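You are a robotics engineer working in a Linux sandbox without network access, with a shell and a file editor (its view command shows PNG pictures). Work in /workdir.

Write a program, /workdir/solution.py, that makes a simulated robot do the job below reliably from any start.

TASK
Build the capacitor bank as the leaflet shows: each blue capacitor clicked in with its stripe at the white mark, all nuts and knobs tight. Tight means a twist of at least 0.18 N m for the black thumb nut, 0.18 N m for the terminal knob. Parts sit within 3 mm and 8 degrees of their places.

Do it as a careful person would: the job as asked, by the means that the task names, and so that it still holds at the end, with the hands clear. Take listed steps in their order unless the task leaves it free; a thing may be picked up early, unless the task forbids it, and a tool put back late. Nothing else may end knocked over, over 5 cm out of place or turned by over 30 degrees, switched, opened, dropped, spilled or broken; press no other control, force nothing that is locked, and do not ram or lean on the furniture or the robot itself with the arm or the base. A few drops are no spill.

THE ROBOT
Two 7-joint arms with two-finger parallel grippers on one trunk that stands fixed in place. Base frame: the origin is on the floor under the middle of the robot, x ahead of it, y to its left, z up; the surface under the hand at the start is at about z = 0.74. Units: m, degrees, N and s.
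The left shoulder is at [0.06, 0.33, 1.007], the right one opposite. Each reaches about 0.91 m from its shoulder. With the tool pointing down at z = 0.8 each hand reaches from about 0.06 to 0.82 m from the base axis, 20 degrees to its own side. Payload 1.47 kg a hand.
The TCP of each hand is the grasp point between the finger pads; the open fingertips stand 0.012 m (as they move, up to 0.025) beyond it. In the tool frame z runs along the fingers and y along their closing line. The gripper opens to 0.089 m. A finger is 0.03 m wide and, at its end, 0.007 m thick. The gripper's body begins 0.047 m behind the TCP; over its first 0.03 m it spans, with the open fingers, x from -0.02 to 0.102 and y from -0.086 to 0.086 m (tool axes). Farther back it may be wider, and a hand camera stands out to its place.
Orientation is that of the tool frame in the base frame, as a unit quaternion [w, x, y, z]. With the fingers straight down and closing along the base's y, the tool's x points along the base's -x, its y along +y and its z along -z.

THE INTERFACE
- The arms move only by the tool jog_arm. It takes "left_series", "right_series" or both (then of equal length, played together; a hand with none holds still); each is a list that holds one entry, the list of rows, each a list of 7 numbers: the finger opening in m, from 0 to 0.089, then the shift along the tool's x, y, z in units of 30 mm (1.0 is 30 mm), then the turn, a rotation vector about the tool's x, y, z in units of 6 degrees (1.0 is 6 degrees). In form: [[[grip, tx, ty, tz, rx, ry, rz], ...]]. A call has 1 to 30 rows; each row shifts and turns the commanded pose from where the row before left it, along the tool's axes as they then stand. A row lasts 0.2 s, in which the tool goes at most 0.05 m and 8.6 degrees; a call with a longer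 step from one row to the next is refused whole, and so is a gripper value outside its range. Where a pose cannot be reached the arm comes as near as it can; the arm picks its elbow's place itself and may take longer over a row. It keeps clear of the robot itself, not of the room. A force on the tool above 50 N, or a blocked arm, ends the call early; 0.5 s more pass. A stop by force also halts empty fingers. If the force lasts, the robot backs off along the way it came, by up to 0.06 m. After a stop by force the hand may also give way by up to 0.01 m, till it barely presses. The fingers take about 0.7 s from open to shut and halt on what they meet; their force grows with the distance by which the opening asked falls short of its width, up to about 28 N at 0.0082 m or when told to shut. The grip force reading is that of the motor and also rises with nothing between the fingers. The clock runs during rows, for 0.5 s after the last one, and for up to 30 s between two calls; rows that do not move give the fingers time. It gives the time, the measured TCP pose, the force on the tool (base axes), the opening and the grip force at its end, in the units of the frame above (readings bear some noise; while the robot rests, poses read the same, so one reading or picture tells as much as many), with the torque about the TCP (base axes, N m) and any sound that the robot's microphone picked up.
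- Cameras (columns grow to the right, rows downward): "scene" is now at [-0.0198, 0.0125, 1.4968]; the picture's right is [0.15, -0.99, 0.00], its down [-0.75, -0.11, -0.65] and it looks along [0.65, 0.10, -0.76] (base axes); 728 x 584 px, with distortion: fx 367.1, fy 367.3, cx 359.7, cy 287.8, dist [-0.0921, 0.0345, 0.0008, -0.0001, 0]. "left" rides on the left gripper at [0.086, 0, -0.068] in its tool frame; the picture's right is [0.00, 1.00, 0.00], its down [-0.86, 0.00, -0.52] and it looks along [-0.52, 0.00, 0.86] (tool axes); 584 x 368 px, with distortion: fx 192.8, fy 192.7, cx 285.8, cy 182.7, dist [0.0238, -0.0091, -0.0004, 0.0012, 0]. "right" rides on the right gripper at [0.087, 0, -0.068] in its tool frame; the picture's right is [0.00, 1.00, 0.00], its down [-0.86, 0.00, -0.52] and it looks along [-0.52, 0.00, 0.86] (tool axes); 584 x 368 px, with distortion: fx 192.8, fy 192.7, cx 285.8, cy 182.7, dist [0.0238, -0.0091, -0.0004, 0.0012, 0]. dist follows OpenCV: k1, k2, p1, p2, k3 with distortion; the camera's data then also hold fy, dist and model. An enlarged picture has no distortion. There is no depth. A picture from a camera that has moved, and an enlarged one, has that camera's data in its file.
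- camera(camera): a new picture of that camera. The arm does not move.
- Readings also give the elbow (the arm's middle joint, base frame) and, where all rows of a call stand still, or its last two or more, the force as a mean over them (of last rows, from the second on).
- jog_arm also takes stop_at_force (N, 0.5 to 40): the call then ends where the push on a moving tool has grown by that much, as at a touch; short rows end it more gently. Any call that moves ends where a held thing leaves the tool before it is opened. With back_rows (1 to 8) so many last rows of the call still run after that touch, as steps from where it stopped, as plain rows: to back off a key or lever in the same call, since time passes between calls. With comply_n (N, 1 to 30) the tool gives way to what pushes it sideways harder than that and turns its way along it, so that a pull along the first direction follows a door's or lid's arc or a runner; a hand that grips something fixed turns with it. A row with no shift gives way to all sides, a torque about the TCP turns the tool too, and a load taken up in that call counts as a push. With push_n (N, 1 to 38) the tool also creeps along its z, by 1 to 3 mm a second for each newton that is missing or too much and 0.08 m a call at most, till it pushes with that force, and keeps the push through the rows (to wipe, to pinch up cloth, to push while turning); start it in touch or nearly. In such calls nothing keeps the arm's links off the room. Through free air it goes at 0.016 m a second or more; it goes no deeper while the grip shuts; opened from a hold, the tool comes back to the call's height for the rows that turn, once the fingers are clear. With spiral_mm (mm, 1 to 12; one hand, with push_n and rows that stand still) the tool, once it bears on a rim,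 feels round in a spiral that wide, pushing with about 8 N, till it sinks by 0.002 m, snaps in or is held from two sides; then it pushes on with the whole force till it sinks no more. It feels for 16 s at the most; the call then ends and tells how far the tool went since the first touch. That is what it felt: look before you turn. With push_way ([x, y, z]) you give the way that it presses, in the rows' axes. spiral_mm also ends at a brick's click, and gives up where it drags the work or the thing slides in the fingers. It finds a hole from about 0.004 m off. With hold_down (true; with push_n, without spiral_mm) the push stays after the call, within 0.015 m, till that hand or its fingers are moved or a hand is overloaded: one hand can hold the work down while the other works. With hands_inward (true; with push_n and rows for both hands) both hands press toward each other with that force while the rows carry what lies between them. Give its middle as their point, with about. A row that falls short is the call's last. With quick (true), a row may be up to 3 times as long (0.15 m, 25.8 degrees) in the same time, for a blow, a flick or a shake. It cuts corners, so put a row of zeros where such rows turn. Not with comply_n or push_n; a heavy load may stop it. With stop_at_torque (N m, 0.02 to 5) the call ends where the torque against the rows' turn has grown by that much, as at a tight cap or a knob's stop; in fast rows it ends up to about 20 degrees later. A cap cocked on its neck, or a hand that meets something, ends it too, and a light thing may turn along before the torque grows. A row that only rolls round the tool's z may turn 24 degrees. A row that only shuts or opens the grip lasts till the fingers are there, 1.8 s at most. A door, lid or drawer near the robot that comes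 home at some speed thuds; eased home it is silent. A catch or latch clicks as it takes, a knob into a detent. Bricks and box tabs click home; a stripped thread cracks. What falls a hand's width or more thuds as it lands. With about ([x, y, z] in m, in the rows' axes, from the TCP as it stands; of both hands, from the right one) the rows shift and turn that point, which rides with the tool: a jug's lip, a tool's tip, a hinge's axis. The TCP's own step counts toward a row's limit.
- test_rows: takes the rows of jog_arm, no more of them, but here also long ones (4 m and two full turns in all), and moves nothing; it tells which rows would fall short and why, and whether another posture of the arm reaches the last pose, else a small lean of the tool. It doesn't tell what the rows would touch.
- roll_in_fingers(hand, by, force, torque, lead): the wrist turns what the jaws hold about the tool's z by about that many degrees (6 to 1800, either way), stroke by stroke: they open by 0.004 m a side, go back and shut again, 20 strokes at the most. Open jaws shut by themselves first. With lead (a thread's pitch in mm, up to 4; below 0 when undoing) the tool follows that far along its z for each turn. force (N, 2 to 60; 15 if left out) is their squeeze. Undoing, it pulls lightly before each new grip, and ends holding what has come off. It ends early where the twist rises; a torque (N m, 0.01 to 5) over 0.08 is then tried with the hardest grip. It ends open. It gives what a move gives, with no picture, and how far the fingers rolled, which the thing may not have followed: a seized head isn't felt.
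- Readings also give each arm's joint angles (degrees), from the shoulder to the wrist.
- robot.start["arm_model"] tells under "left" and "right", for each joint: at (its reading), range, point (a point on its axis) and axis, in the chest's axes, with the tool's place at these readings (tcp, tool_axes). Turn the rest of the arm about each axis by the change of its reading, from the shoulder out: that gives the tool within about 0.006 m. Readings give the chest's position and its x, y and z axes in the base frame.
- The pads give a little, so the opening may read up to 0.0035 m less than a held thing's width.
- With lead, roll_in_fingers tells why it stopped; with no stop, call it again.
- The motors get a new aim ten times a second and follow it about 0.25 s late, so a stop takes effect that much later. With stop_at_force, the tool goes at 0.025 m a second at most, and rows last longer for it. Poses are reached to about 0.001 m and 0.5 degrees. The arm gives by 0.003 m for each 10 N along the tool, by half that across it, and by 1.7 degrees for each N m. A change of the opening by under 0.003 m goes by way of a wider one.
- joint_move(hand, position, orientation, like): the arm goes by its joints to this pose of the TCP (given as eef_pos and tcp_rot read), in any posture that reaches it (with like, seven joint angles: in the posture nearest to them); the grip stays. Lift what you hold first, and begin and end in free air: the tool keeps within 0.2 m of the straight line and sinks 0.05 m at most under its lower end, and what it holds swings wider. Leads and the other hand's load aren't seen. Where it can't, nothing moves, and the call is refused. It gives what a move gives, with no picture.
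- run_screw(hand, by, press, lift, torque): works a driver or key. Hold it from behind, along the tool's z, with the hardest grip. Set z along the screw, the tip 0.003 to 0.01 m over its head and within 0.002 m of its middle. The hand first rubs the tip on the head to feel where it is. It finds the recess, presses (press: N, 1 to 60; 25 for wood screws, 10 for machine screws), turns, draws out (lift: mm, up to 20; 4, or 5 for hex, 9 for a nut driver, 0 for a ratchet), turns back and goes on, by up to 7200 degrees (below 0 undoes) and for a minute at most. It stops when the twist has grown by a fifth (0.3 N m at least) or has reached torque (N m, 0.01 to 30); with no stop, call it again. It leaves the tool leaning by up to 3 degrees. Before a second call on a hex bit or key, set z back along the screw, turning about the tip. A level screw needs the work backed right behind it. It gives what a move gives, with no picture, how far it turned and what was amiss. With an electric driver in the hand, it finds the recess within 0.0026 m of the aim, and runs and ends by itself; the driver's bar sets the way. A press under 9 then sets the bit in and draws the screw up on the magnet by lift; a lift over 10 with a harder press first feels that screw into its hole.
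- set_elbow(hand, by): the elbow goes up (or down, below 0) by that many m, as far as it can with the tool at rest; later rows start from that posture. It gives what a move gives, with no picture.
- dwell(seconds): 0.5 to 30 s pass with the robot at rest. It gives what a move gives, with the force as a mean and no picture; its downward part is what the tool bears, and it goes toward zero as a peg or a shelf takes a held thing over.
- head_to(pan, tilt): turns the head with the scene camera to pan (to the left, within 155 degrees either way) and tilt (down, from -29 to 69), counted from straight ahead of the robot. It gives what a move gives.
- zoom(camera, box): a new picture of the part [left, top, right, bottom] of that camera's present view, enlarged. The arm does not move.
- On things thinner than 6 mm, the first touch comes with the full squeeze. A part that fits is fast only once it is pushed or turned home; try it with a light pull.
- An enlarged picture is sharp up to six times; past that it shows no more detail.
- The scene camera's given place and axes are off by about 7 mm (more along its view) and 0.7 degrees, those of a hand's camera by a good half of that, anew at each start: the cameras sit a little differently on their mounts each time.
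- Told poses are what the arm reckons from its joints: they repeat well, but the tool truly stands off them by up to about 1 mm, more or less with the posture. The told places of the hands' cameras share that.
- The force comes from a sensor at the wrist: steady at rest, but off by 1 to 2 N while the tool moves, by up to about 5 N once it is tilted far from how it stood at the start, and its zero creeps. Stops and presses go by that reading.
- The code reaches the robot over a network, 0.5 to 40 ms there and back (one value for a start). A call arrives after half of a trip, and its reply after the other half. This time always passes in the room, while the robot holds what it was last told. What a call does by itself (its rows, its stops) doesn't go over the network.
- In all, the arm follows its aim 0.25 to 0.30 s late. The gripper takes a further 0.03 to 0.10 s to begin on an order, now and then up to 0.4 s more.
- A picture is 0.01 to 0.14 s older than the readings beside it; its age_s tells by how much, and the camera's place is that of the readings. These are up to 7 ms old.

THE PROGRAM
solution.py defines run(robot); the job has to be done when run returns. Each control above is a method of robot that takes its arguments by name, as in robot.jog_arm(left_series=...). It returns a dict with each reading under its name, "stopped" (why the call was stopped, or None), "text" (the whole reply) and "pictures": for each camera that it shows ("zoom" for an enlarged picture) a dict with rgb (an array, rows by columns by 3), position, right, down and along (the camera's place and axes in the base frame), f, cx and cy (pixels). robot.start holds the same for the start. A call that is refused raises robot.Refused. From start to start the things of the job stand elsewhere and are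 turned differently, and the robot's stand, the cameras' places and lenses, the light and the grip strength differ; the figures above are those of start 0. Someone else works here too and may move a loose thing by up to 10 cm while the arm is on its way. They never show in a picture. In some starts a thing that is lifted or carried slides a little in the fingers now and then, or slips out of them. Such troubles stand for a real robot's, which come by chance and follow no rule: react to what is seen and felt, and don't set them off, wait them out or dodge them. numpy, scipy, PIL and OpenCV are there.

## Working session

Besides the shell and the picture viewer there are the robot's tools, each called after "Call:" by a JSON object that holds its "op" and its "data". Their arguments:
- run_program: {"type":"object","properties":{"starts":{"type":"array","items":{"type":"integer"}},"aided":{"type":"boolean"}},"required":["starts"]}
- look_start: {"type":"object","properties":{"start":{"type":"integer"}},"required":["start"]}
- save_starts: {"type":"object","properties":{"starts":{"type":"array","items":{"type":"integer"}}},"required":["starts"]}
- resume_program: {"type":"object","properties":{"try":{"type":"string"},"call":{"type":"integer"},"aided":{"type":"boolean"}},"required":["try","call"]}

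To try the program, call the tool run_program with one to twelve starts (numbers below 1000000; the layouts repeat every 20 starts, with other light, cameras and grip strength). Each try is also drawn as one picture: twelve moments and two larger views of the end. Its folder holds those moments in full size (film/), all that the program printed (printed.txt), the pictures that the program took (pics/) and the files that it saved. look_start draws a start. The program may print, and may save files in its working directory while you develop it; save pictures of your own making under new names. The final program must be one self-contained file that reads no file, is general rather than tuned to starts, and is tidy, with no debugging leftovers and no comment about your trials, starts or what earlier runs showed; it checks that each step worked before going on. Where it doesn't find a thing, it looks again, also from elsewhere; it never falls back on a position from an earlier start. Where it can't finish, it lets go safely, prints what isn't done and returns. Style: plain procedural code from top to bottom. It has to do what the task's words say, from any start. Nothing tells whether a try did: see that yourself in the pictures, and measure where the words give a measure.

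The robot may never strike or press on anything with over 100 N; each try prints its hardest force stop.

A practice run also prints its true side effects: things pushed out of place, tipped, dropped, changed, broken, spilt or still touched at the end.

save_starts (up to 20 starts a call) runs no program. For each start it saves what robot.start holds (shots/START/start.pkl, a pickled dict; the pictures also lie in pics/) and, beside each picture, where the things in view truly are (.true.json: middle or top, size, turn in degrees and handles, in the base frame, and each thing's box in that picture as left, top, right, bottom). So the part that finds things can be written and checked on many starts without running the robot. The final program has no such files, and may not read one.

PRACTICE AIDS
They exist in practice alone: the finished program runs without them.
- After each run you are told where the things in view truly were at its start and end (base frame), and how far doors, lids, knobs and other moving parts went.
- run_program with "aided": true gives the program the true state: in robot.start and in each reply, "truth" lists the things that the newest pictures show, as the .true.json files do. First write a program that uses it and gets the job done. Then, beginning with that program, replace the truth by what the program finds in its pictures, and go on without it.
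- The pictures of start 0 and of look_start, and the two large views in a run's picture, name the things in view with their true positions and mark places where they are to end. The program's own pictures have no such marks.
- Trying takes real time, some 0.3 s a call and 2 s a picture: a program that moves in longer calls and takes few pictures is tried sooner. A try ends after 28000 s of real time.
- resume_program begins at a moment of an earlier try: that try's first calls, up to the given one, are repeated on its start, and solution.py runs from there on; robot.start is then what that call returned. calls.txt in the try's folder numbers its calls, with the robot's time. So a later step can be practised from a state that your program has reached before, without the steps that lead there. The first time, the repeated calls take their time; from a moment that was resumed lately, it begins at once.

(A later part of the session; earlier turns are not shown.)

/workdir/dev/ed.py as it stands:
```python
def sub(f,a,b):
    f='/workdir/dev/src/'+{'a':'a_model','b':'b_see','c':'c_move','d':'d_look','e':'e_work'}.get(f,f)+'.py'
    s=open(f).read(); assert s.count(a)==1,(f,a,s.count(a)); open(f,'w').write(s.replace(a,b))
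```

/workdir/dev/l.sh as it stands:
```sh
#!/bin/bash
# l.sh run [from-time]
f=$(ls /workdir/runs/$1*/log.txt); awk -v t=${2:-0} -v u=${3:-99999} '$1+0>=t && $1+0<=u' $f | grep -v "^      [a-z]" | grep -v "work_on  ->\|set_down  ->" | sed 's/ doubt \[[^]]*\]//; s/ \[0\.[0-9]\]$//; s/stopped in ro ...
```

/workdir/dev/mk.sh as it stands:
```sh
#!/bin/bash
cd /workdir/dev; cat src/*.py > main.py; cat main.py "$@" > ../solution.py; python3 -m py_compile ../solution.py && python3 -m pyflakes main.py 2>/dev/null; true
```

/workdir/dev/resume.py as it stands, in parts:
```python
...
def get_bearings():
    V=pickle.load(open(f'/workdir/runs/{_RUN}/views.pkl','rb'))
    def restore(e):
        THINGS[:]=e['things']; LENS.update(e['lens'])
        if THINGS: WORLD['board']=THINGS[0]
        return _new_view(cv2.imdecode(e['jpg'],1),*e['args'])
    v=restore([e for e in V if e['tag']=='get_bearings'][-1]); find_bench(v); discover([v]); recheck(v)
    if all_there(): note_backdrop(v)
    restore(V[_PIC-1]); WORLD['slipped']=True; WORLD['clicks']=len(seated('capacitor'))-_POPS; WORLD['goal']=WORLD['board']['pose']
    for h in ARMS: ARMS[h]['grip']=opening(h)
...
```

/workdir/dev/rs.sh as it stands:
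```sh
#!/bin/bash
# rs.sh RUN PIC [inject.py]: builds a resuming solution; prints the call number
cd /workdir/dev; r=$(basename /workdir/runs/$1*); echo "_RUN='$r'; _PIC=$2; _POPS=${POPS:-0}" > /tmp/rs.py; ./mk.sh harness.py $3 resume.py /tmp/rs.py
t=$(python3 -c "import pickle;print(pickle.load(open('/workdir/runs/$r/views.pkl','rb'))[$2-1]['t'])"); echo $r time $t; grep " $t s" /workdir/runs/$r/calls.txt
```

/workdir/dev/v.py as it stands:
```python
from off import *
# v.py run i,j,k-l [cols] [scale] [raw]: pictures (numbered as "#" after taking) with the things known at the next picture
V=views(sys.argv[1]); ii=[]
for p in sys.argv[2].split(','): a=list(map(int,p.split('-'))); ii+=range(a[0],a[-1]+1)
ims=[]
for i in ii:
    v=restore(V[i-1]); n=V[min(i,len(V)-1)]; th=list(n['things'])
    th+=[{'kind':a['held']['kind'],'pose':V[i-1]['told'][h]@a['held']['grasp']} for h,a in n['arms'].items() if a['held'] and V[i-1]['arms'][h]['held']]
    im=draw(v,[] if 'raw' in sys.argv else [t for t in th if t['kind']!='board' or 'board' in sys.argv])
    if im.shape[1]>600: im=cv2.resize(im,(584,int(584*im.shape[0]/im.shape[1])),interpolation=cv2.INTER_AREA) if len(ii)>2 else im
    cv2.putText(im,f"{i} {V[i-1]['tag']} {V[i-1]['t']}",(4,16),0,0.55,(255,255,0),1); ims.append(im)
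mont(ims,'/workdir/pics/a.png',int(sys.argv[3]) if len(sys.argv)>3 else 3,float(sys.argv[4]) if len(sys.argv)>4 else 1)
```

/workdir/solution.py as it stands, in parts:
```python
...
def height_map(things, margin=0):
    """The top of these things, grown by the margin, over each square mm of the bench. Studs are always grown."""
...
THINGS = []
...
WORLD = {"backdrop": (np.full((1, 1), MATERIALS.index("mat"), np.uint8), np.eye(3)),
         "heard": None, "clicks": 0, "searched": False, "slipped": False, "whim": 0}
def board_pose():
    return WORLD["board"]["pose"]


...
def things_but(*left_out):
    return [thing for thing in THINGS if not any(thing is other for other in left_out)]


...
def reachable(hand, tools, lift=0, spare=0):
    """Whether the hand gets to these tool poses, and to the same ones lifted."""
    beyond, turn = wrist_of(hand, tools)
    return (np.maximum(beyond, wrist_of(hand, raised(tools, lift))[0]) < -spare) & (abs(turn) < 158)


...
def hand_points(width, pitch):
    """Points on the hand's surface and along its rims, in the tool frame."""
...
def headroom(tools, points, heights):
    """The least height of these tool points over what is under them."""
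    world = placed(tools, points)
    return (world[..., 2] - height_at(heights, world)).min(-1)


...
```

```bash
cd /workdir/dev; cat > e_.py <<'E'
from ed import sub
sub('e','''    heights, options = height_map(things_but(WORLD["board"]), 2), []
''','''    riding = [thing for thing in THINGS if "seat" in thing]
    on_it, beside, options = height_map(riding, 2), height_map(things_but(WORLD["board"], *riding), 2), []
''')
sub('e','''        ends = np.array([now, goal]) @ grip
        if reachable(hand, ends, 80).all() and headroom(ends[0], hand_points(round(width + 10), 4), heights) > 0:
''','''        ends, points = np.array([now, goal]) @ grip, hand_points(round(width + 10), 4)
        if reachable(hand, ends, 80).all() and min(headroom(ends[0], points, on_it), *headroom(ends, points, beside)) > 0:
''')
sub('e','''    now, filled = board_pose(), [tuple(thing["seat"][:2, 3]) for thing in THINGS if "seat" in thing]
''','''    now, riding = board_pose(), [thing for thing in THINGS if "seat" in thing]
    filled = [tuple(thing["seat"][:2, 3]) for thing in riding]
''')
sub('e','''    riding = [thing for thing in THINGS if "seat" in thing]
    on_it,''','''    on_it,''')
sub('e','''        if reachable(hand, ends, 80).all() and min(headroom(ends[0], points, on_it), *headroom(ends, points, beside)) > 0:
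''','''        room = min(headroom(ends[0], points, on_it), *headroom(ends, points, beside))
        if reachable(hand, ends, 80).all() and room > 0:
''')
E
PYTHONPATH=. python3 e_.py; python3 lint.py; ./rs.sh 049_start116 63; sed -i "s/WORLD\['goal'\]=WORLD\['board'\]\['pose'\]$/WORLD['goal']=None/" ../solution.py; grep -n "WORLD\['goal'\]=" ../solution.py | cut -c1-200
```

```text
unused ['run']
long 0 lines 2141
049_start116 time 503.9
314 503.9 s joint_move
2262:    restore(V[_PIC-1]); WORLD['slipped']=True; WORLD['clicks']=len(seated('capacitor'))-_POPS; WORLD['goal']=None
```

```bash
cd /workdir/dev; wc -l main.py; tail -4 ../runs/049_start116/calls.txt
```

```text
2149 main.py
313 502.6 s jog_arm
314 503.9 s joint_move
315 504.0 s zoom
316 504.0 s zoom
```

Call:
{"op": "resume_program", "data": {"try": "049_start116", "call": 314}}

```text
start 116: the program ran to its end; ended at 1538 s after 324 calls; force stops 0; side effects: none; picture: runs/050_start116/film.png
truly, at the start (base frame, m): link board middle [0.718, -0.073, 0.781], turned 109.0 degrees; hold-down strap middle [0.535, 0.115, 0.745], turned 96.0 degrees; sleeved bus bar middle [0.546, 0.295, 0.757], turned -168.0 degrees; sleeved bus bar middle [0.543, -0.369, 0.757], turned -54.0 degrees; snubber capacitor middle [0.739, -0.274, 0.757], turned -142.0 degrees; link capacitor middle [0.652, 0.192, 0.765], turned -78.0 degrees; link capacitor middle [0.765, 0.252, 0.765], turned -61.0 degrees; link capacitor middle [0.902, 0.317, 0.765], turned -178.0 degrees; link capacitor middle [0.713, 0.123, 0.765], turned -153.0 degrees; link capacitor middle [0.765, 0.323, 0.765], turned -43.0 degrees; link capacitor middle [0.671, 0.38, 0.765], turned 43.0 degrees; black thumb nut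 middle [0.836, -0.261, 0.748], turned -63.0 degrees; terminal knob middle [0.655, -0.496, 0.751], turned -157.0 degrees; black thumb nut middle [0.87, -0.327, 0.748], turned -176.0 degrees; terminal knob middle [0.665, -0.361, 0.751], turned 129.0 degrees
truly, at the end (base frame, m): link board middle [0.624, -0.099, 0.781], turned 106.0 degrees; hold-down strap middle [0.599, -0.106, 0.809], turned 106.0 degrees; sleeved bus bar middle [0.709, -0.15, 0.791], turned -74.0 degrees; sleeved bus bar middle [0.67, -0.01, 0.791], turned 106.0 degrees; snubber capacitor middle [0.69, -0.079, 0.772], turned 106.0 degrees; link capacitor middle [0.643, -0.147, 0.779], turned 105.0 degrees; link capacitor middle [0.555, -0.064, 0.779], turned 105.0 degrees; link capacitor middle [0.615, -0.047, 0.779], turned 106.0 degrees; link capacitor middle [0.583, -0.164, 0.779], turned 106.0 degrees; link capacitor middle [0.629, -0.097, 0.779], turned 105.0 degrees; link capacitor middle [0.569, -0.114, 0.779], turned 106.0 degrees; black thumb nut middle [0.623, -0.194, 0.822], turned -93.0 degrees; terminal knob middle [0.701, -0.122, 0.791], turned -167.0 degrees; black thumb nut middle [0.574, -0.017, 0.822], turned -179.0 degrees; terminal knob middle [0.678, -0.039, 0.791], turned 135.0 degrees
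Setback: the blue bar slipped out
The capacitor bank is built.
sim 1538.0 pics 75
```

```bash
cd /workdir/dev; ./l.sh 050_start116 0 560| grep -v "test_rows\|joint_move" | head -22 | cut -c1-150; ./l.sh 050_start116 | grep -v "test_rows\|joint_move" | grep -B4 -A6 "slipped out" | cut -c1-150; grep -h "SETBACK.*slipped\|SETBACK.*turned" ../runs/04[89]*/log.txt ../runs/03[1-9]*/log.txt | sed 's/.*SETBACK//' | sort | uniq -c
```

```text
  503.9 #  0 discover 1 strap(536.7,114.6,0|95.8,0) snubber(739.6,-271.7,0|-140.5,0) capacitor(671.4,378.6,0|27,0) [1.5]
  508.5 #  0 board_goal 2 -> (620.9,-92,0|106.6,0) 
  508.5 #  0 board_goal 10 -> (620.9,-102,0|106.6,0) 
  508.5 #  0 > slide_board (620.9,-102,0|106.6,0)
  515.2 #  1 sight_board view -> True (641.3,-91.9,0|106.5,0)share 0.63
  517.1 #  1    home_in off [0.39, 0.35] miss [0.09, -0.65, -0.18]
  518.1 #  1    jog F5 at (725.7,-141.6,46.9|-73.4,179.7) F=[0, -0.1, 0.3] w=34.4 
  520.6 #  1    jog F18 at (708.1,-150.4,47.1|-74.3,179.8) F=[4.1, 1.8, 0.2] w=23.9 
  523.0 #  2 sight_board view -> True (624.9,-99.1,0|105.5,0)share 0.67
  523.0 #  2 slide_board  -> None 
  523.0 #  2 > work_on capacitor (52,-4,14|0,0)
  536.7 #  3 sight_board view False -> True (624.9,-99.3,0|105.6,0)share 0.64
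  536.7 #  4 inspect left capacitor(667.6,102.6,0|123.4,0) -59.60 -> True  share 0.56
  541.6 #  4    jog F5 at (667.3,102.3,36.1|-56.7,179.9) F=[0.4, -0.3, 0.6] w=49.6 
  542.8 #  4 take left capacitor(667.6,102.6,0|123.4,0) (0,0,36.3|180,180) 35 14 -> None w=34.8
  546.5 #  5 measure_held left 2 -> True [-0.3, 0, 36.2, -0.2, 0.1, 180.0]best 0.78
  546.5 #  6 sight_board view -> True (624.5,-99.1,0|105.6,0)share 0.69
  548.2 #  6    home_in off [-0.66, 0.35] miss [0.74, 0.05, 0.5]
  549.8 #  6    jog F17 at (614.3,-47.9,56.7|-74.3,179.8) F=[-5.5, 4.7, 11.0] w=34.8 
  552.0 #  6    jog_arm {'push_n': 17} at (613.9,-47.3,49.3|-74.2,179.9) F=[-8.7, 7.5, 17.3] w=34.8  {'heard': 'snap'}
  552.0 #  6 put_in left (52,-4,14|0,0) -> None under 13.1
  557.4 #  7 sight_board view -> True (624.5,-99.4,0|105.7,0)share 0.63
 1073.8 # 44 inspect right blue bar(526.4,-345,0|-53.6,0) -53.00 -> True  share 0.71
 1078.4 # 44    jog F5 at (560,-391,25.8|-53.9,179.9) F=[0, 0, 0.2] w=34.8 
 1079.6 # 44 take right blue bar(526.4,-345,0|-53.6,0) (58,0,26.6|0,180) 21 14 -> None w=21.3
 1083.1 # 44    jog_arm {} at (695.9,-241.7,81|15.7,179.7) F=[0.7, -0.7, -0.7] w=0.0 the held thing left the tool
 1083.1 # 44 SETBACK the blue bar slipped out
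 1084.9 # 44 > search_bench False
 1086.1 # 45 sight_board view True -> True (624.5,-97.1,0|105.5,0)share 0.75
 1086.1 # 45 discover 1 blue bar(557,-272.2,0|-1.1,0)
 1086.1 # 45 search_bench  -> None
 1086.1 # 45 > work_on blue bar (43,-67,34|0,0)
 1087.8 # 46 sight_board view False -> True (624.4,-97.6,0|105.5,0)share 0.70
      4  the blue bar slipped out
      7  the blue knob slipped out
      1  the capacitor has turned in the fingers
     40  the capacitor slipped out
     28  the nut slipped out
     11  the red bar slipped out
     10  the red knob slipped out
     17  the snubber slipped out
      7  the strap slipped out
```

```bash
cd /workdir/dev; cp src/*.py bak/v6/; ./mk.sh harness.py
```

```text
(no output)
```

Call:
{"op": "run_program", "data": {"starts": [120,121,122,123,124,125,126,127,128,129]}}

```text
start 120: the program ran to its end; ended at 1272 s after 490 calls; force stops 0; side effects: none; picture: runs/051_start120/film.png
truly, at the start (base frame, m): link board middle [0.617, 0.078, 0.781], turned -99.0 degrees; hold-down strap middle [0.45, 0.026, 0.745], turned -84.0 degrees; sleeved bus bar middle [0.478, 0.437, 0.757], turned -96.0 degrees; sleeved bus bar middle [0.475, -0.252, 0.757], turned 122.0 degrees; snubber capacitor middle [0.606, -0.188, 0.757], turned 96.0 degrees; link capacitor middle [0.671, 0.321, 0.765], turned -4.0 degrees; link capacitor middle [0.812, 0.374, 0.765], turned 93.0 degrees; link capacitor middle [0.76, 0.284, 0.765], turned 41.0 degrees; link capacitor middle [0.625, 0.254, 0.765], turned 129.0 degrees; link capacitor middle [0.528, 0.252, 0.765], turned 26.0 degrees; link capacitor middle [0.539, 0.344, 0.765], turned 57.0 degrees; black thumb nut middle [0.72, -0.095, 0.748], turned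 118.0 degrees; terminal knob middle [0.813, -0.309, 0.751], turned -155.0 degrees; black thumb nut middle [0.767, -0.259, 0.748], turned 112.0 degrees; terminal knob middle [0.627, -0.293, 0.751], turned 136.0 degrees
truly, at the end (base frame, m): link board middle [0.618, 0.08, 0.781], turned -99.0 degrees; hold-down strap middle [0.644, 0.075, 0.809], turned -99.0 degrees; sleeved bus bar middle [0.563, 0.162, 0.791], turned 81.0 degrees; sleeved bus bar middle [0.54, 0.019, 0.791], turned -99.0 degrees; snubber capacitor middle [0.551, 0.091, 0.772], turned -99.0 degrees; link capacitor middle [0.613, 0.08, 0.779], turned -99.0 degrees; link capacitor middle [0.682, 0.122, 0.779], turned -99.0 degrees; link capacitor middle [0.621, 0.132, 0.779], turned -99.0 degrees; link capacitor middle [0.666, 0.019, 0.779], turned -99.0 degrees; link capacitor middle [0.605, 0.029, 0.779], turned -99.0 degrees; link capacitor middle [0.674, 0.071, 0.779], turned -99.0 degrees; black thumb nut middle [0.658, 0.166, 0.822], turned 102.0 degrees; terminal knob middle [0.558, 0.133, 0.791], turned -150.0 degrees; black thumb nut middle [0.629, -0.015, 0.822], turned 98.0 degrees; terminal knob middle [0.544, 0.048, 0.791], turned 143.0 degrees
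Setback: the fingers did not get the capacitor
The capacitor bank is built.
sim 1271.6 pics 120

start 121: the program ran to its end; ended at 1139 s after 402 calls; force stops 0; side effects: none; picture: runs/051_start121/film.png
truly, at the start (base frame, m): link board middle [0.533, -0.055, 0.781], turned -96.0 degrees; hold-down strap middle [0.351, -0.132, 0.745], turned -94.0 degrees; sleeved bus bar middle [0.39, 0.205, 0.757], turned -166.0 degrees; sleeved bus bar middle [0.347, -0.358, 0.757], turned 115.0 degrees; snubber capacitor middle [0.505, -0.305, 0.757], turned -73.0 degrees; link capacitor middle [0.557, 0.109, 0.765], turned -71.0 degrees; link capacitor middle [0.582, 0.245, 0.765], turned 176.0 degrees; link capacitor middle [0.732, 0.344, 0.765], turned 60.0 degrees; link capacitor middle [0.364, 0.14, 0.765], turned -5.0 degrees; link capacitor middle [0.488, 0.186, 0.765], turned 137.0 degrees; link capacitor middle [0.415, 0.347, 0.765], turned 154.0 degrees; black thumb nut middle [0.613, -0.26, 0.748], turned -163.0 degrees; terminal knob middle [0.772, -0.316, 0.751], turned -161.0 degrees; black thumb nut middle [0.669, -0.372, 0.748], turned 48.0 degrees; terminal knob middle [0.439, -0.344, 0.751], turned -69.0 degrees; leaflet middle [0.824, -0.032, 0.873], turned -92.0 degrees
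truly, at the end (base frame, m): link board middle [0.53, -0.057, 0.781], turned -97.0 degrees; hold-down strap middle [0.556, -0.06, 0.809], turned -97.0 degrees; sleeved bus bar middle [0.472, 0.023, 0.791], turned 84.0 degrees; sleeved bus bar middle [0.454, -0.121, 0.791], turned -97.0 degrees; snubber capacitor middle [0.462, -0.048, 0.772], turned -97.0 degrees; link capacitor middle [0.581, -0.115, 0.779], turned -97.0 degrees; link capacitor middle [0.525, -0.056, 0.779], turned -96.0 degrees; link capacitor middle [0.593, -0.012, 0.779], turned -97.0 degrees; link capacitor middle [0.519, -0.108, 0.779], turned -96.0 degrees; link capacitor middle [0.587, -0.063, 0.779], turned -97.0 degrees; link capacitor middle [0.531, -0.005, 0.779], turned -96.0 degrees; black thumb nut middle [0.567, 0.032, 0.822], turned -158.0 degrees; terminal knob middle [0.468, -0.006, 0.791], turned -161.0 degrees; black thumb nut middle [0.545, -0.151, 0.822], turned 57.0 degrees; terminal knob middle [0.458, -0.092, 0.791], turned -78.0 degrees
The capacitor bank is built.
sim 1138.7 pics 108

start 122: the program ran to its end; ended at 1365 s after 520 calls; force stops 0; side effects: none; picture: runs/051_start122/film.png
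truly, at the start (base frame, m): link board middle [0.647, -0.085, 0.781], turned -92.0 degrees; hold-down strap middle [0.46, -0.258, 0.745], turned 104.0 degrees; sleeved bus bar middle [0.504, 0.217, 0.757], turned 140.0 degrees; sleeved bus bar middle [0.521, 0.112, 0.757], turned 83.0 degrees; snubber capacitor middle [0.57, -0.354, 0.757], turned 89.0 degrees; link capacitor middle [0.702, 0.083, 0.765], turned -88.0 degrees; link capacitor middle [0.711, 0.19, 0.765], turned -71.0 degrees; link capacitor middle [0.726, 0.274, 0.765], turned 93.0 degrees; link capacitor middle [0.488, -0.015, 0.765], turned 96.0 degrees; link capacitor middle [0.651, 0.221, 0.765], turned -78.0 degrees; link capacitor middle [0.565, 0.35, 0.765], turned -152.0 degrees; black thumb nut middle [0.671, -0.254, 0.748], turned -60.0 degrees; terminal knob middle [0.744, -0.451, 0.751], turned -144.0 degrees; black thumb nut middle [0.739, -0.257, 0.748], turned -79.0 degrees; terminal knob middle [0.652, -0.34, 0.751], turned -39.0 degrees
truly, at the end (base frame, m): link board middle [0.632, -0.097, 0.781], turned -93.0 degrees; hold-down strap middle [0.658, -0.098, 0.809], turned 88.0 degrees; sleeved bus bar middle [0.567, -0.022, 0.791], turned 87.0 degrees; sleeved bus bar middle [0.562, -0.167, 0.791], turned -93.0 degrees; snubber capacitor middle [0.565, -0.094, 0.772], turned -92.0 degrees; link capacitor middle [0.687, -0.152, 0.779], turned -92.0 degrees; link capacitor middle [0.689, -0.1, 0.779], turned -92.0 degrees; link capacitor middle [0.692, -0.048, 0.779], turned -92.0 degrees; link capacitor middle [0.625, -0.149, 0.779], turned -91.0 degrees; link capacitor middle [0.627, -0.097, 0.779], turned -93.0 degrees; link capacitor middle [0.63, -0.045, 0.779],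 turned -92.0 degrees; black thumb nut middle [0.662, -0.007, 0.822], turned -53.0 degrees; terminal knob middle [0.566, -0.051, 0.791], turned -125.0 degrees; black thumb nut middle [0.654, -0.19, 0.822], turned -76.0 degrees; terminal knob middle [0.563, -0.137, 0.791], turned -27.0 degrees
Setback: the fingers did not get the red bar
The capacitor bank is built.
sim 1364.7 pics 119

start 123: the program ran to its end; ended at 1252 s after 462 calls; force stops 0; side effects: none; picture: runs/051_start123/film.png
truly, at the start (base frame, m): link board middle [0.661, -0.002, 0.781], turned -88.0 degrees; hold-down strap middle [0.521, 0.017, 0.745], turned -88.0 degrees; sleeved bus bar middle [0.453, -0.032, 0.757], turned -80.0 degrees; sleeved bus bar middle [0.504, -0.225, 0.757], turned 146.0 degrees; snubber capacitor middle [0.698, -0.258, 0.757], turned 25.0 degrees; link capacitor middle [0.675, 0.181, 0.765], turned 171.0 degrees; link capacitor middle [0.751, 0.299, 0.765], turned -88.0 degrees; link capacitor middle [0.791, 0.389, 0.765], turned -88.0 degrees; link capacitor middle [0.535, 0.165, 0.765], turned 168.0 degrees; link capacitor middle [0.661, 0.312, 0.765], turned -172.0 degrees; link capacitor middle [0.688, 0.478, 0.765], turned -87.0 degrees; black thumb nut middle [0.624, -0.193, 0.748], turned -87.0 degrees; terminal knob middle [0.7, -0.387, 0.751], turned 77.0 degrees; black thumb nut middle [0.708, -0.168, 0.748], turned 32.0 degrees; terminal knob middle [0.69, -0.455, 0.751], turned -40.0 degrees
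truly, at the end (base frame, m): link board middle [0.612, 0.009, 0.781], turned -88.0 degrees; hold-down strap middle [0.638, 0.01, 0.809], turned -88.0 degrees; sleeved bus bar middle [0.541, 0.079, 0.791], turned 92.0 degrees; sleeved bus bar middle [0.547, -0.066, 0.791], turned -88.0 degrees; snubber capacitor middle [0.544, 0.006, 0.772], turned -88.0 degrees; link capacitor middle [0.671, -0.041, 0.779], turned -88.0 degrees; link capacitor middle [0.669, 0.011, 0.779], turned -88.0 degrees; link capacitor middle [0.668, 0.063, 0.779], turned -88.0 degrees; link capacitor middle [0.609, -0.043, 0.779], turned -87.0 degrees; link capacitor middle [0.607, 0.009, 0.779], turned -86.0 degrees; link capacitor middle [0.606, 0.061, 0.779], turned -88.0 degrees; black thumb nut middle [0.641, -0.082, 0.822], turned -102.0 degrees; terminal knob middle [0.543, 0.05, 0.791], turned 79.0 degrees; black thumb nut middle [0.635, 0.102, 0.822], turned 47.0 degrees; terminal knob middle [0.546, -0.036, 0.791], turned -15.0 degrees
The capacitor bank is built.
sim 1251.9 pics 112

start 124: the program ran to its end; ended at 1325 s after 519 calls; force stops 0; side effects: none; picture: runs/051_start124/film.png
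truly, at the start (base frame, m): link board middle [0.631, 0.005, 0.781], turned -85.0 degrees; hold-down strap middle [0.463, 0.132, 0.745], turned 92.0 degrees; sleeved bus bar middle [0.635, 0.484, 0.757], turned -84.0 degrees; sleeved bus bar middle [0.714, -0.246, 0.757], turned -91.0 degrees; snubber capacitor middle [0.573, -0.246, 0.757], turned -73.0 degrees; link capacitor middle [0.696, 0.211, 0.765], turned 92.0 degrees; link capacitor middle [0.769, 0.251, 0.765], turned -159.0 degrees; link capacitor middle [0.844, 0.264, 0.765], turned -99.0 degrees; link capacitor middle [0.549, 0.196, 0.765], turned -99.0 degrees; link capacitor middle [0.709, 0.269, 0.765], turned -176.0 degrees; link capacitor middle [0.564, 0.319, 0.765], turned -67.0 degrees; black thumb nut middle [0.674, -0.165, 0.748], turned 77.0 degrees; terminal knob middle [0.608, -0.374, 0.751], turned 63.0 degrees; black thumb nut middle [0.714, -0.338, 0.748], turned 177.0 degrees; terminal knob middle [0.691, -0.389, 0.751], turned -65.0 degrees
truly, at the end (base frame, m): link board middle [0.6, 0.042, 0.781], turned -86.0 degrees; hold-down strap middle [0.626, 0.043, 0.809], turned -86.0 degrees; sleeved bus bar middle [0.528, 0.109, 0.791], turned 94.0 degrees; sleeved bus bar middle [0.538, -0.035, 0.791], turned -86.0 degrees; snubber capacitor middle [0.533, 0.038, 0.772], turned -86.0 degrees; link capacitor middle [0.661, -0.006, 0.779], turned -86.0 degrees; link capacitor middle [0.657, 0.046, 0.779], turned -86.0 degrees; link capacitor middle [0.654, 0.098, 0.779], turned -86.0 degrees; link capacitor middle [0.599, -0.01, 0.779], turned -85.0 degrees; link capacitor middle [0.596, 0.041, 0.779], turned -85.0 degrees; link capacitor middle [0.592, 0.093, 0.779], turned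 -86.0 degrees; black thumb nut middle [0.62, 0.135, 0.822], turned 64.0 degrees; terminal knob middle [0.53, 0.08, 0.791], turned 96.0 degrees; black thumb nut middle [0.633, -0.048, 0.822], turned 171.0 degrees; terminal knob middle [0.536, -0.006, 0.791], turned -56.0 degrees
Setback: the capacitor sits badly in the fingers
Setback: the board is not where it was
The capacitor bank is built.
sim 1325.3 pics 125

start 125: the program ran to its end; ended at 1340 s after 530 calls; force stops 0; side effects: none; picture: runs/051_start125/film.png
truly, at the start (base frame, m): link board middle [0.676, 0.046, 0.781], turned -90.0 degrees; hold-down strap middle [0.553, 0.319, 0.745], turned 91.0 degrees; sleeved bus bar middle [0.522, 0.107, 0.757], turned 95.0 degrees; sleeved bus bar middle [0.6, -0.119, 0.757], turned 12.0 degrees; snubber capacitor middle [0.635, -0.279, 0.757], turned -112.0 degrees; link capacitor middle [0.706, 0.238, 0.765], turned -127.0 degrees; link capacitor middle [0.755, 0.326, 0.765], turned 93.0 degrees; link capacitor middle [0.876, 0.393, 0.765], turned -89.0 degrees; link capacitor middle [0.626, 0.206, 0.765], turned 115.0 degrees; link capacitor middle [0.63, 0.303, 0.765], turned -15.0 degrees; link capacitor middle [0.795, 0.422, 0.765], turned 174.0 degrees; black thumb nut middle [0.75, -0.154, 0.748], turned 72.0 degrees; terminal knob middle [0.819, -0.213, 0.751], turned -100.0 degrees; black thumb nut middle [0.772, -0.237, 0.748], turned 107.0 degrees; terminal knob middle [0.527, -0.254, 0.751], turned 44.0 degrees
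truly, at the end (base frame, m): link board middle [0.618, 0.065, 0.781], turned -89.0 degrees; hold-down strap middle [0.644, 0.065, 0.809], turned 91.0 degrees; sleeved bus bar middle [0.549, 0.136, 0.791], turned 91.0 degrees; sleeved bus bar middle [0.551, -0.008, 0.791], turned -89.0 degrees; snubber capacitor middle [0.549, 0.065, 0.772], turned -90.0 degrees; link capacitor middle [0.675, 0.014, 0.779], turned -89.0 degrees; link capacitor middle [0.675, 0.066, 0.779], turned -90.0 degrees; link capacitor middle [0.674, 0.118, 0.779], turned -90.0 degrees; link capacitor middle [0.613, 0.013, 0.779], turned -89.0 degrees; link capacitor middle [0.613, 0.065, 0.779], turned -90.0 degrees; link capacitor middle [0.612, 0.117, 0.779], turned -89.0 degrees; black thumb nut middle [0.643, 0.157, 0.822], turned 71.0 degrees; terminal knob middle [0.549, 0.107, 0.791], turned -106.0 degrees; black thumb nut middle [0.645, -0.027, 0.822], turned 95.0 degrees; terminal knob middle [0.55, 0.021, 0.791], turned 43.0 degrees
Setback: the fingers did not get the nut
Setback: the blue bar slipped out
The capacitor bank is built.
sim 1339.8 pics 124

start 126: the program ran to its end; ended at 1271 s after 466 calls; force stops 0; side effects: none; picture: runs/051_start126/film.png
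truly, at the start (base frame, m): link board middle [0.637, 0.0, 0.781], turned -173.0 degrees; hold-down strap middle [0.455, 0.029, 0.745], turned -87.0 degrees; sleeved bus bar middle [0.478, 0.195, 0.757], turned -138.0 degrees; sleeved bus bar middle [0.463, -0.253, 0.757], turned 177.0 degrees; snubber capacitor middle [0.628, -0.231, 0.757], turned 101.0 degrees; link capacitor middle [0.67, 0.274, 0.765], turned 19.0 degrees; link capacitor middle [0.738, 0.367, 0.765], turned 42.0 degrees; link capacitor middle [0.675, 0.462, 0.765], turned -43.0 degrees; link capacitor middle [0.701, 0.198, 0.765], turned 24.0 degrees; link capacitor middle [0.521, 0.32, 0.765], turned 113.0 degrees; link capacitor middle [0.616, 0.366, 0.765], turned 113.0 degrees; black thumb nut middle [0.69, -0.198, 0.748], turned 95.0 degrees; terminal knob middle [0.808, -0.338, 0.751], turned -178.0 degrees; black thumb nut middle [0.87, -0.185, 0.748], turned 65.0 degrees; terminal knob middle [0.558, -0.292, 0.751], turned -171.0 degrees
truly, at the end (base frame, m): link board middle [0.57, -0.001, 0.781], turned -173.0 degrees; hold-down strap middle [0.574, -0.027, 0.809], turned -173.0 degrees; sleeved bus bar middle [0.633, 0.076, 0.791], turned 7.0 degrees; sleeved bus bar middle [0.489, 0.057, 0.791], turned -172.0 degrees; snubber capacitor middle [0.56, 0.066, 0.772], turned -172.0 degrees; link capacitor middle [0.577, -0.057, 0.779], turned -172.0 degrees; link capacitor middle [0.569, 0.004, 0.779], turned -172.0 degrees; link capacitor middle [0.62, 0.011, 0.779], turned -171.0 degrees; link capacitor middle [0.525, -0.064, 0.779], turned -172.0 degrees; link capacitor middle [0.628, -0.051, 0.779], turned -172.0 degrees; link capacitor middle [0.517, -0.003, 0.779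], turned -172.0 degrees; black thumb nut middle [0.664, -0.015, 0.822], turned 97.0 degrees; terminal knob middle [0.604, 0.072, 0.791], turned 167.0 degrees; black thumb nut middle [0.482, -0.038, 0.822], turned 87.0 degrees; terminal knob middle [0.518, 0.061, 0.791], turned -175.0 degrees
The capacitor bank is built.
sim 1271.3 pics 117

start 127: the program ran to its end; ended at 1142 s after 398 calls; force stops 0; side effects: none; picture: runs/051_start127/film.png
truly, at the start (base frame, m): link board middle [0.589, 0.055, 0.781], turned -92.0 degrees; hold-down strap middle [0.412, 0.121, 0.745], turned -75.0 degrees; sleeved bus bar middle [0.437, 0.35, 0.757], turned 119.0 degrees; sleeved bus bar middle [0.421, -0.355, 0.757], turned 65.0 degrees; snubber capacitor middle [0.492, -0.153, 0.757], turned 70.0 degrees; link capacitor middle [0.635, 0.237, 0.765], turned -20.0 degrees; link capacitor middle [0.757, 0.358, 0.765], turned 56.0 degrees; link capacitor middle [0.665, 0.363, 0.765], turned 116.0 degrees; link capacitor middle [0.474, 0.267, 0.765], turned -113.0 degrees; link capacitor middle [0.587, 0.321, 0.765], turned -88.0 degrees; link capacitor middle [0.639, 0.453, 0.765], turned -77.0 degrees; black thumb nut middle [0.582, -0.096, 0.748], turned -8.0 degrees; terminal knob middle [0.77, -0.299, 0.751], turned -43.0 degrees; black thumb nut middle [0.582, -0.142, 0.748], turned -2.0 degrees; terminal knob middle [0.589, -0.222, 0.751], turned 17.0 degrees
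truly, at the end (base frame, m): link board middle [0.589, 0.056, 0.781], turned -92.0 degrees; hold-down strap middle [0.615, 0.054, 0.809], turned -92.0 degrees; sleeved bus bar middle [0.523, 0.13, 0.791], turned 88.0 degrees; sleeved bus bar middle [0.518, -0.015, 0.791], turned -92.0 degrees; snubber capacitor middle [0.521, 0.058, 0.772], turned -92.0 degrees; link capacitor middle [0.582, 0.004, 0.779], turned -92.0 degrees; link capacitor middle [0.585, 0.108, 0.779], turned -92.0 degrees; link capacitor middle [0.646, 0.054, 0.779], turned -92.0 degrees; link capacitor middle [0.644, 0.002, 0.779], turned -92.0 degrees; link capacitor middle [0.584, 0.056, 0.779], turned -92.0 degrees; link capacitor middle [0.647, 0.106, 0.779], turned -91.0 degrees; black thumb nut middle [0.618, 0.147, 0.822], turned -15.0 degrees; terminal knob middle [0.522, 0.101, 0.791], turned -16.0 degrees; black thumb nut middle [0.612, -0.037, 0.822], turned -21.0 degrees; terminal knob middle [0.519, 0.015, 0.791], turned 25.0 degrees
The capacitor bank is built.
sim 1141.6 pics 104

start 128: the program ran to its end; ended at 1356 s after 511 calls; force stops 0; side effects: none; picture: runs/051_start128/film.png
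truly, at the start (base frame, m): link board middle [0.652, -0.026, 0.781], turned -100.0 degrees; hold-down strap middle [0.44, -0.295, 0.745], turned -91.0 degrees; sleeved bus bar middle [0.532, 0.187, 0.757], turned -86.0 degrees; sleeved bus bar middle [0.471, 0.004, 0.757], turned -178.0 degrees; snubber capacitor middle [0.565, -0.232, 0.757], turned -54.0 degrees; link capacitor middle [0.696, 0.177, 0.765], turned 14.0 degrees; link capacitor middle [0.802, 0.316, 0.765], turned 43.0 degrees; link capacitor middle [0.663, 0.479, 0.765], turned 163.0 degrees; link capacitor middle [0.476, 0.124, 0.765], turned 175.0 degrees; link capacitor middle [0.698, 0.259, 0.765], turned 9.0 degrees; link capacitor middle [0.532, 0.361, 0.765], turned 34.0 degrees; black thumb nut middle [0.679, -0.192, 0.748], turned -169.0 degrees; terminal knob middle [0.603, -0.328, 0.751], turned -21.0 degrees; black thumb nut middle [0.753, -0.224, 0.748], turned -89.0 degrees; terminal knob middle [0.522, -0.374, 0.751], turned -115.0 degrees
truly, at the end (base frame, m): link board middle [0.616, -0.016, 0.781], turned -101.0 degrees; hold-down strap middle [0.642, -0.021, 0.809], turned -101.0 degrees; sleeved bus bar middle [0.562, 0.068, 0.791], turned 80.0 degrees; sleeved bus bar middle [0.536, -0.075, 0.791], turned -100.0 degrees; snubber capacitor middle [0.548, -0.003, 0.772], turned -101.0 degrees; link capacitor middle [0.601, -0.066, 0.779], turned -100.0 degrees; link capacitor middle [0.682, 0.024, 0.779], turned -101.0 degrees; link capacitor middle [0.621, 0.036, 0.779], turned -98.0 degrees; link capacitor middle [0.662, -0.078, 0.779], turned -100.0 degrees; link capacitor middle [0.672, -0.027, 0.779], turned -101.0 degrees; link capacitor middle [0.611, -0.015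, 0.779], turned -100.0 degrees; black thumb nut middle [0.658, 0.07, 0.822], turned -159.0 degrees; terminal knob middle [0.557, 0.039, 0.791], turned -19.0 degrees; black thumb nut middle [0.625, -0.111, 0.822], turned -98.0 degrees; terminal knob middle [0.541, -0.046, 0.791], turned -101.0 degrees
The capacitor bank is built.
sim 1356.2 pics 123

start 129: the program ran to its end; ended at 1220 s after 447 calls; force stops 0; side effects: none; picture: runs/051_start129/film.png
truly, at the start (base frame, m): link board middle [0.597, -0.133, 0.781], turned -96.0 degrees; hold-down strap middle [0.397, 0.016, 0.745], turned 100.0 degrees; sleeved bus bar middle [0.535, 0.279, 0.757], turned -128.0 degrees; sleeved bus bar middle [0.411, -0.287, 0.757], turned -80.0 degrees; snubber capacitor middle [0.493, -0.35, 0.757], turned -112.0 degrees; link capacitor middle [0.635, 0.072, 0.765], turned 173.0 degrees; link capacitor middle [0.704, 0.15, 0.765], turned -113.0 degrees; link capacitor middle [0.737, 0.252, 0.765], turned 34.0 degrees; link capacitor middle [0.563, 0.082, 0.765], turned 20.0 degrees; link capacitor middle [0.5, 0.093, 0.765], turned -1.0 degrees; link capacitor middle [0.378, 0.187, 0.765], turned 92.0 degrees; black thumb nut middle [0.613, -0.347, 0.748], turned 148.0 degrees; terminal knob middle [0.822, -0.457, 0.751], turned 37.0 degrees; black thumb nut middle [0.552, -0.48, 0.748], turned 74.0 degrees; terminal knob middle [0.563, -0.427, 0.751], turned 174.0 degrees
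truly, at the end (base frame, m): link board middle [0.596, -0.135, 0.781], turned -95.0 degrees; hold-down strap middle [0.622, -0.138, 0.809], turned 85.0 degrees; sleeved bus bar middle [0.535, -0.057, 0.791], turned 85.0 degrees; sleeved bus bar middle [0.522, -0.202, 0.791], turned -95.0 degrees; snubber capacitor middle [0.528, -0.129, 0.772], turned -95.0 degrees; link capacitor middle [0.653, -0.141, 0.779], turned -93.0 degrees; link capacitor middle [0.596, -0.083, 0.779], turned -95.0 degrees; link capacitor middle [0.658, -0.089, 0.779], turned -95.0 degrees; link capacitor middle [0.648, -0.192, 0.779], turned -95.0 degrees; link capacitor middle [0.586, -0.187, 0.779], turned -96.0 degrees; link capacitor middle [0.591, -0.135, 0.779], turned -95.0 degrees; black thumb nut middle [0.63, -0.046, 0.822], turned 159.0 degrees; terminal knob middle [0.532, -0.086, 0.791], turned 41.0 degrees; black thumb nut middle [0.614, -0.229, 0.822], turned 87.0 degrees; terminal knob middle [0.524, -0.172, 0.791], turned -174.0 degrees
Setback: the capacitor sits badly in the fingers
The capacitor bank is built.
sim 1219.8 pics 111
```

```bash
cd /workdir/dev; for s in 124 129; do echo == $s; ./l.sh 051_start$s | grep -v "test_rows\|joint_move\|home_in" | grep -B3 -A2 "SETBACK" | cut -c1-140; done; grep -h "measure_held" ../runs/051*/log.txt | sed 's/.*best //; s/ .*//' | sort -n | head -12 | tr '\n' ' '
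```

```text
== 124
  175.9 # 28    jog F5 at (708.3,268.2,36|3.7,179.8) F=[0.2, 0.3, 0.2] w=48.3 
  176.9 # 28 take left capacitor(707.6,268.5,0|-176.5,0) (0,0,36.3|180,180) 35 14 -> None w=34.8
  181.7 # 29 measure_held left 2 -> False [-0.7, -0, 36.1, 0.2, 0.1, -179.9]best 0.29
  183.2 # 29 SETBACK the capacitor sits badly in the fingers
  183.2 # 29 > set_down left (650,250,36.1|114.6,179.9)
  188.6 # 29    jog F3 at (650,250,68|114.6,179.9) F=[0.4, 0.3, 0.5] w=34.5 touch
--
  895.7 # 96 measure_held right 2 -> True [58.8, 0, 26.7, 0.4, -0.2, -179.9]best 0.61
  895.7 # 97 sight_board view False -> False (591.7,45.6,0|-84,0)share 0.21
  895.7 # 97 sight_board view -> False (597.9,41.1,0|-85.3,0)share 0.21
  895.7 # 97 SETBACK the board is not where it was
  895.7 # 97 > set_down right (475,-200,26.8|74.8,179.9)
  900.0 # 97    jog F3 at (475.5,-199.3,47.6|74.9,179.7) F=[-0.2, 0.4, -0.2] w=20.1 touch
== 129
  251.2 # 38    jog F5 at (704,151,36.5|-112.4,180) F=[-0.1, -0.3, -0.4] w=48.8 
  252.7 # 38 take left capacitor(704.2,150.9,0|-112.3,0) (0,0,36.3|0,180) 35 14 -> None w=34.7
  257.2 # 39 measure_held left 2 -> False [-0.1, -0, 36.7, 0, 0, -0.0]best 0.24
  258.9 # 39 SETBACK the capacitor sits badly in the fingers
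  258.9 # 39 > set_down left (600,75,36.7|-75.8,180)
  264.0 # 39    jog F3 at (601,73.9,70.7|-76.1,179.8) F=[0.1, -0.4, 0.0] w=34.3 touch
0.24 0.29 0.55 0.59 0.59 0.60 0.60 0.61 0.61 0.64 0.64 0.64 
```

```bash
cd /workdir/dev; python3 v.py 051_start124 29,96,97 3 1 board; cp ../pics/a.png ../pics/b.png; python3 v.py 051_start129 39 3 1; python3 -c "
from PIL import Image
a,b=Image.open('/workdir/pics/a.png'),Image.open('/workdir/pics/b.png')
c=Image.new('RGB',(1168,736)); c.paste(b.crop((0,0,1168,368)),(0,0)); c.paste(b.crop((1168,0,1752,368)),(0,368)); c.paste(a.crop((0,0,584,368)),(584,368)); c.save('/workdir/pics/a.png')"; ./l.sh 051_start124 860 925 | grep -v "test_rows\|joint_move\|home_in" | cut -c1-130
```

```text
  860.0 # 89    jog F5 at (524.4,137.5,59.6|-86.1,179.8) F=[0.2, 0.5, 1.3] w=21.3 
  862.1 # 89    jog_arm {'push_n': 5} at (524.7,137.4,59.5|-86.1,179.8) F=[-0.8, 1.1, 5.1] w=21.3 
  862.1 # 89 put_in left (-43,-67,34|180,0) -> None under 34.1
  868.6 # 90 sight_board view -> True (599.3,40,0|-85.2,0)share 0.58
  868.6 # 91 measure_seated left red bar(528.9,77.2,34|94.8,0) -> [-0.75, -0.29, 3.41, -0.25, 2.28, -0.44] best 0.55
  873.2 # 92 sight_board view -> True (597.9,41.1,0|-85.3,0)share 0.66
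  873.2 # 93 measure_seated left red bar(527.6,78.4,34|94.7,0) -> [-0.86, 0.53, -2.21, -0.15, 0.55, -0.27] best 0.60
  873.2 # 93 > work_on blue bar (43,-67,34|0,0)
  885.8 # 94 sight_board view False -> False (597.9,41.1,0|-85.3,0)share 0.00
  885.8 # 95 inspect right blue bar(716,-216.7,0|-90.4,0) 90.18 -> True  share 0.58
  890.4 # 95    jog F5 at (715.8,-274.6,26.8|89.8,179.8) F=[-0.3, 0.6, -0.3] w=34.5 
  891.4 # 95 take right blue bar(716,-216.7,0|-90.4,0) (58,0,26.6|180,180) 21 14 -> None w=21.3
  895.7 # 96 measure_held right 2 -> True [58.8, 0, 26.7, 0.4, -0.2, -179.9]best 0.61
  895.7 # 97 sight_board view False -> False (591.7,45.6,0|-84,0)share 0.21
  895.7 # 97 sight_board view -> False (597.9,41.1,0|-85.3,0)share 0.21
  895.7 # 97 SETBACK the board is not where it was
  895.7 # 97 > set_down right (475,-200,26.8|74.8,179.9)
  900.0 # 97    jog F3 at (475.5,-199.3,47.6|74.9,179.7) F=[-0.2, 0.4, -0.2] w=20.1 touch
  902.1 # 97    jog_arm {'push_n': 3} at (475.7,-199.3,47.6|74.9,179.7) F=[-2.1, -0.3, 4.4] w=20.1 
  905.5 # 97 > work_on blue bar (43,-67,34|0,0)
  908.4 # 98 sight_board view False -> False (597.9,41.1,0|-85.3,0)share 0.35
  908.4 # 99 inspect right blue bar(494.4,-136.2,0|-106.1,0) 74.79 -> True  share 0.61
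  913.9 # 99    jog F5 at (478.5,-192.1,26.3|73.9,180) F=[-0.4, 0.5, -0.3] w=34.8 
  915.1 # 99 take right blue bar(494.4,-136.2,0|-106.1,0) (58,0,26.6|180,180) 21 14 -> None w=20.7
  917.6 #100 measure_held right 2 -> True [58.6, -0, 27.1, -1.2, -0.1, 179.7]best 0.59
  917.6 #101 sight_board view -> True (599.1,41.9,0|-85.1,0)share 0.61
  921.5 #101    jog F5 at (541,-64.3,61.4|94.5,179.3) F=[-0.3, 0.5, -0.9] w=20.7 
  923.7 #101    jog_arm {'push_n': 5} at (541.7,-64,60.5|94.8,179.8) F=[-2.9, 0, 4.8] w=20.7 
  923.7 #101 put_in right (43,-67,34|0,0) -> None under 34.0
```

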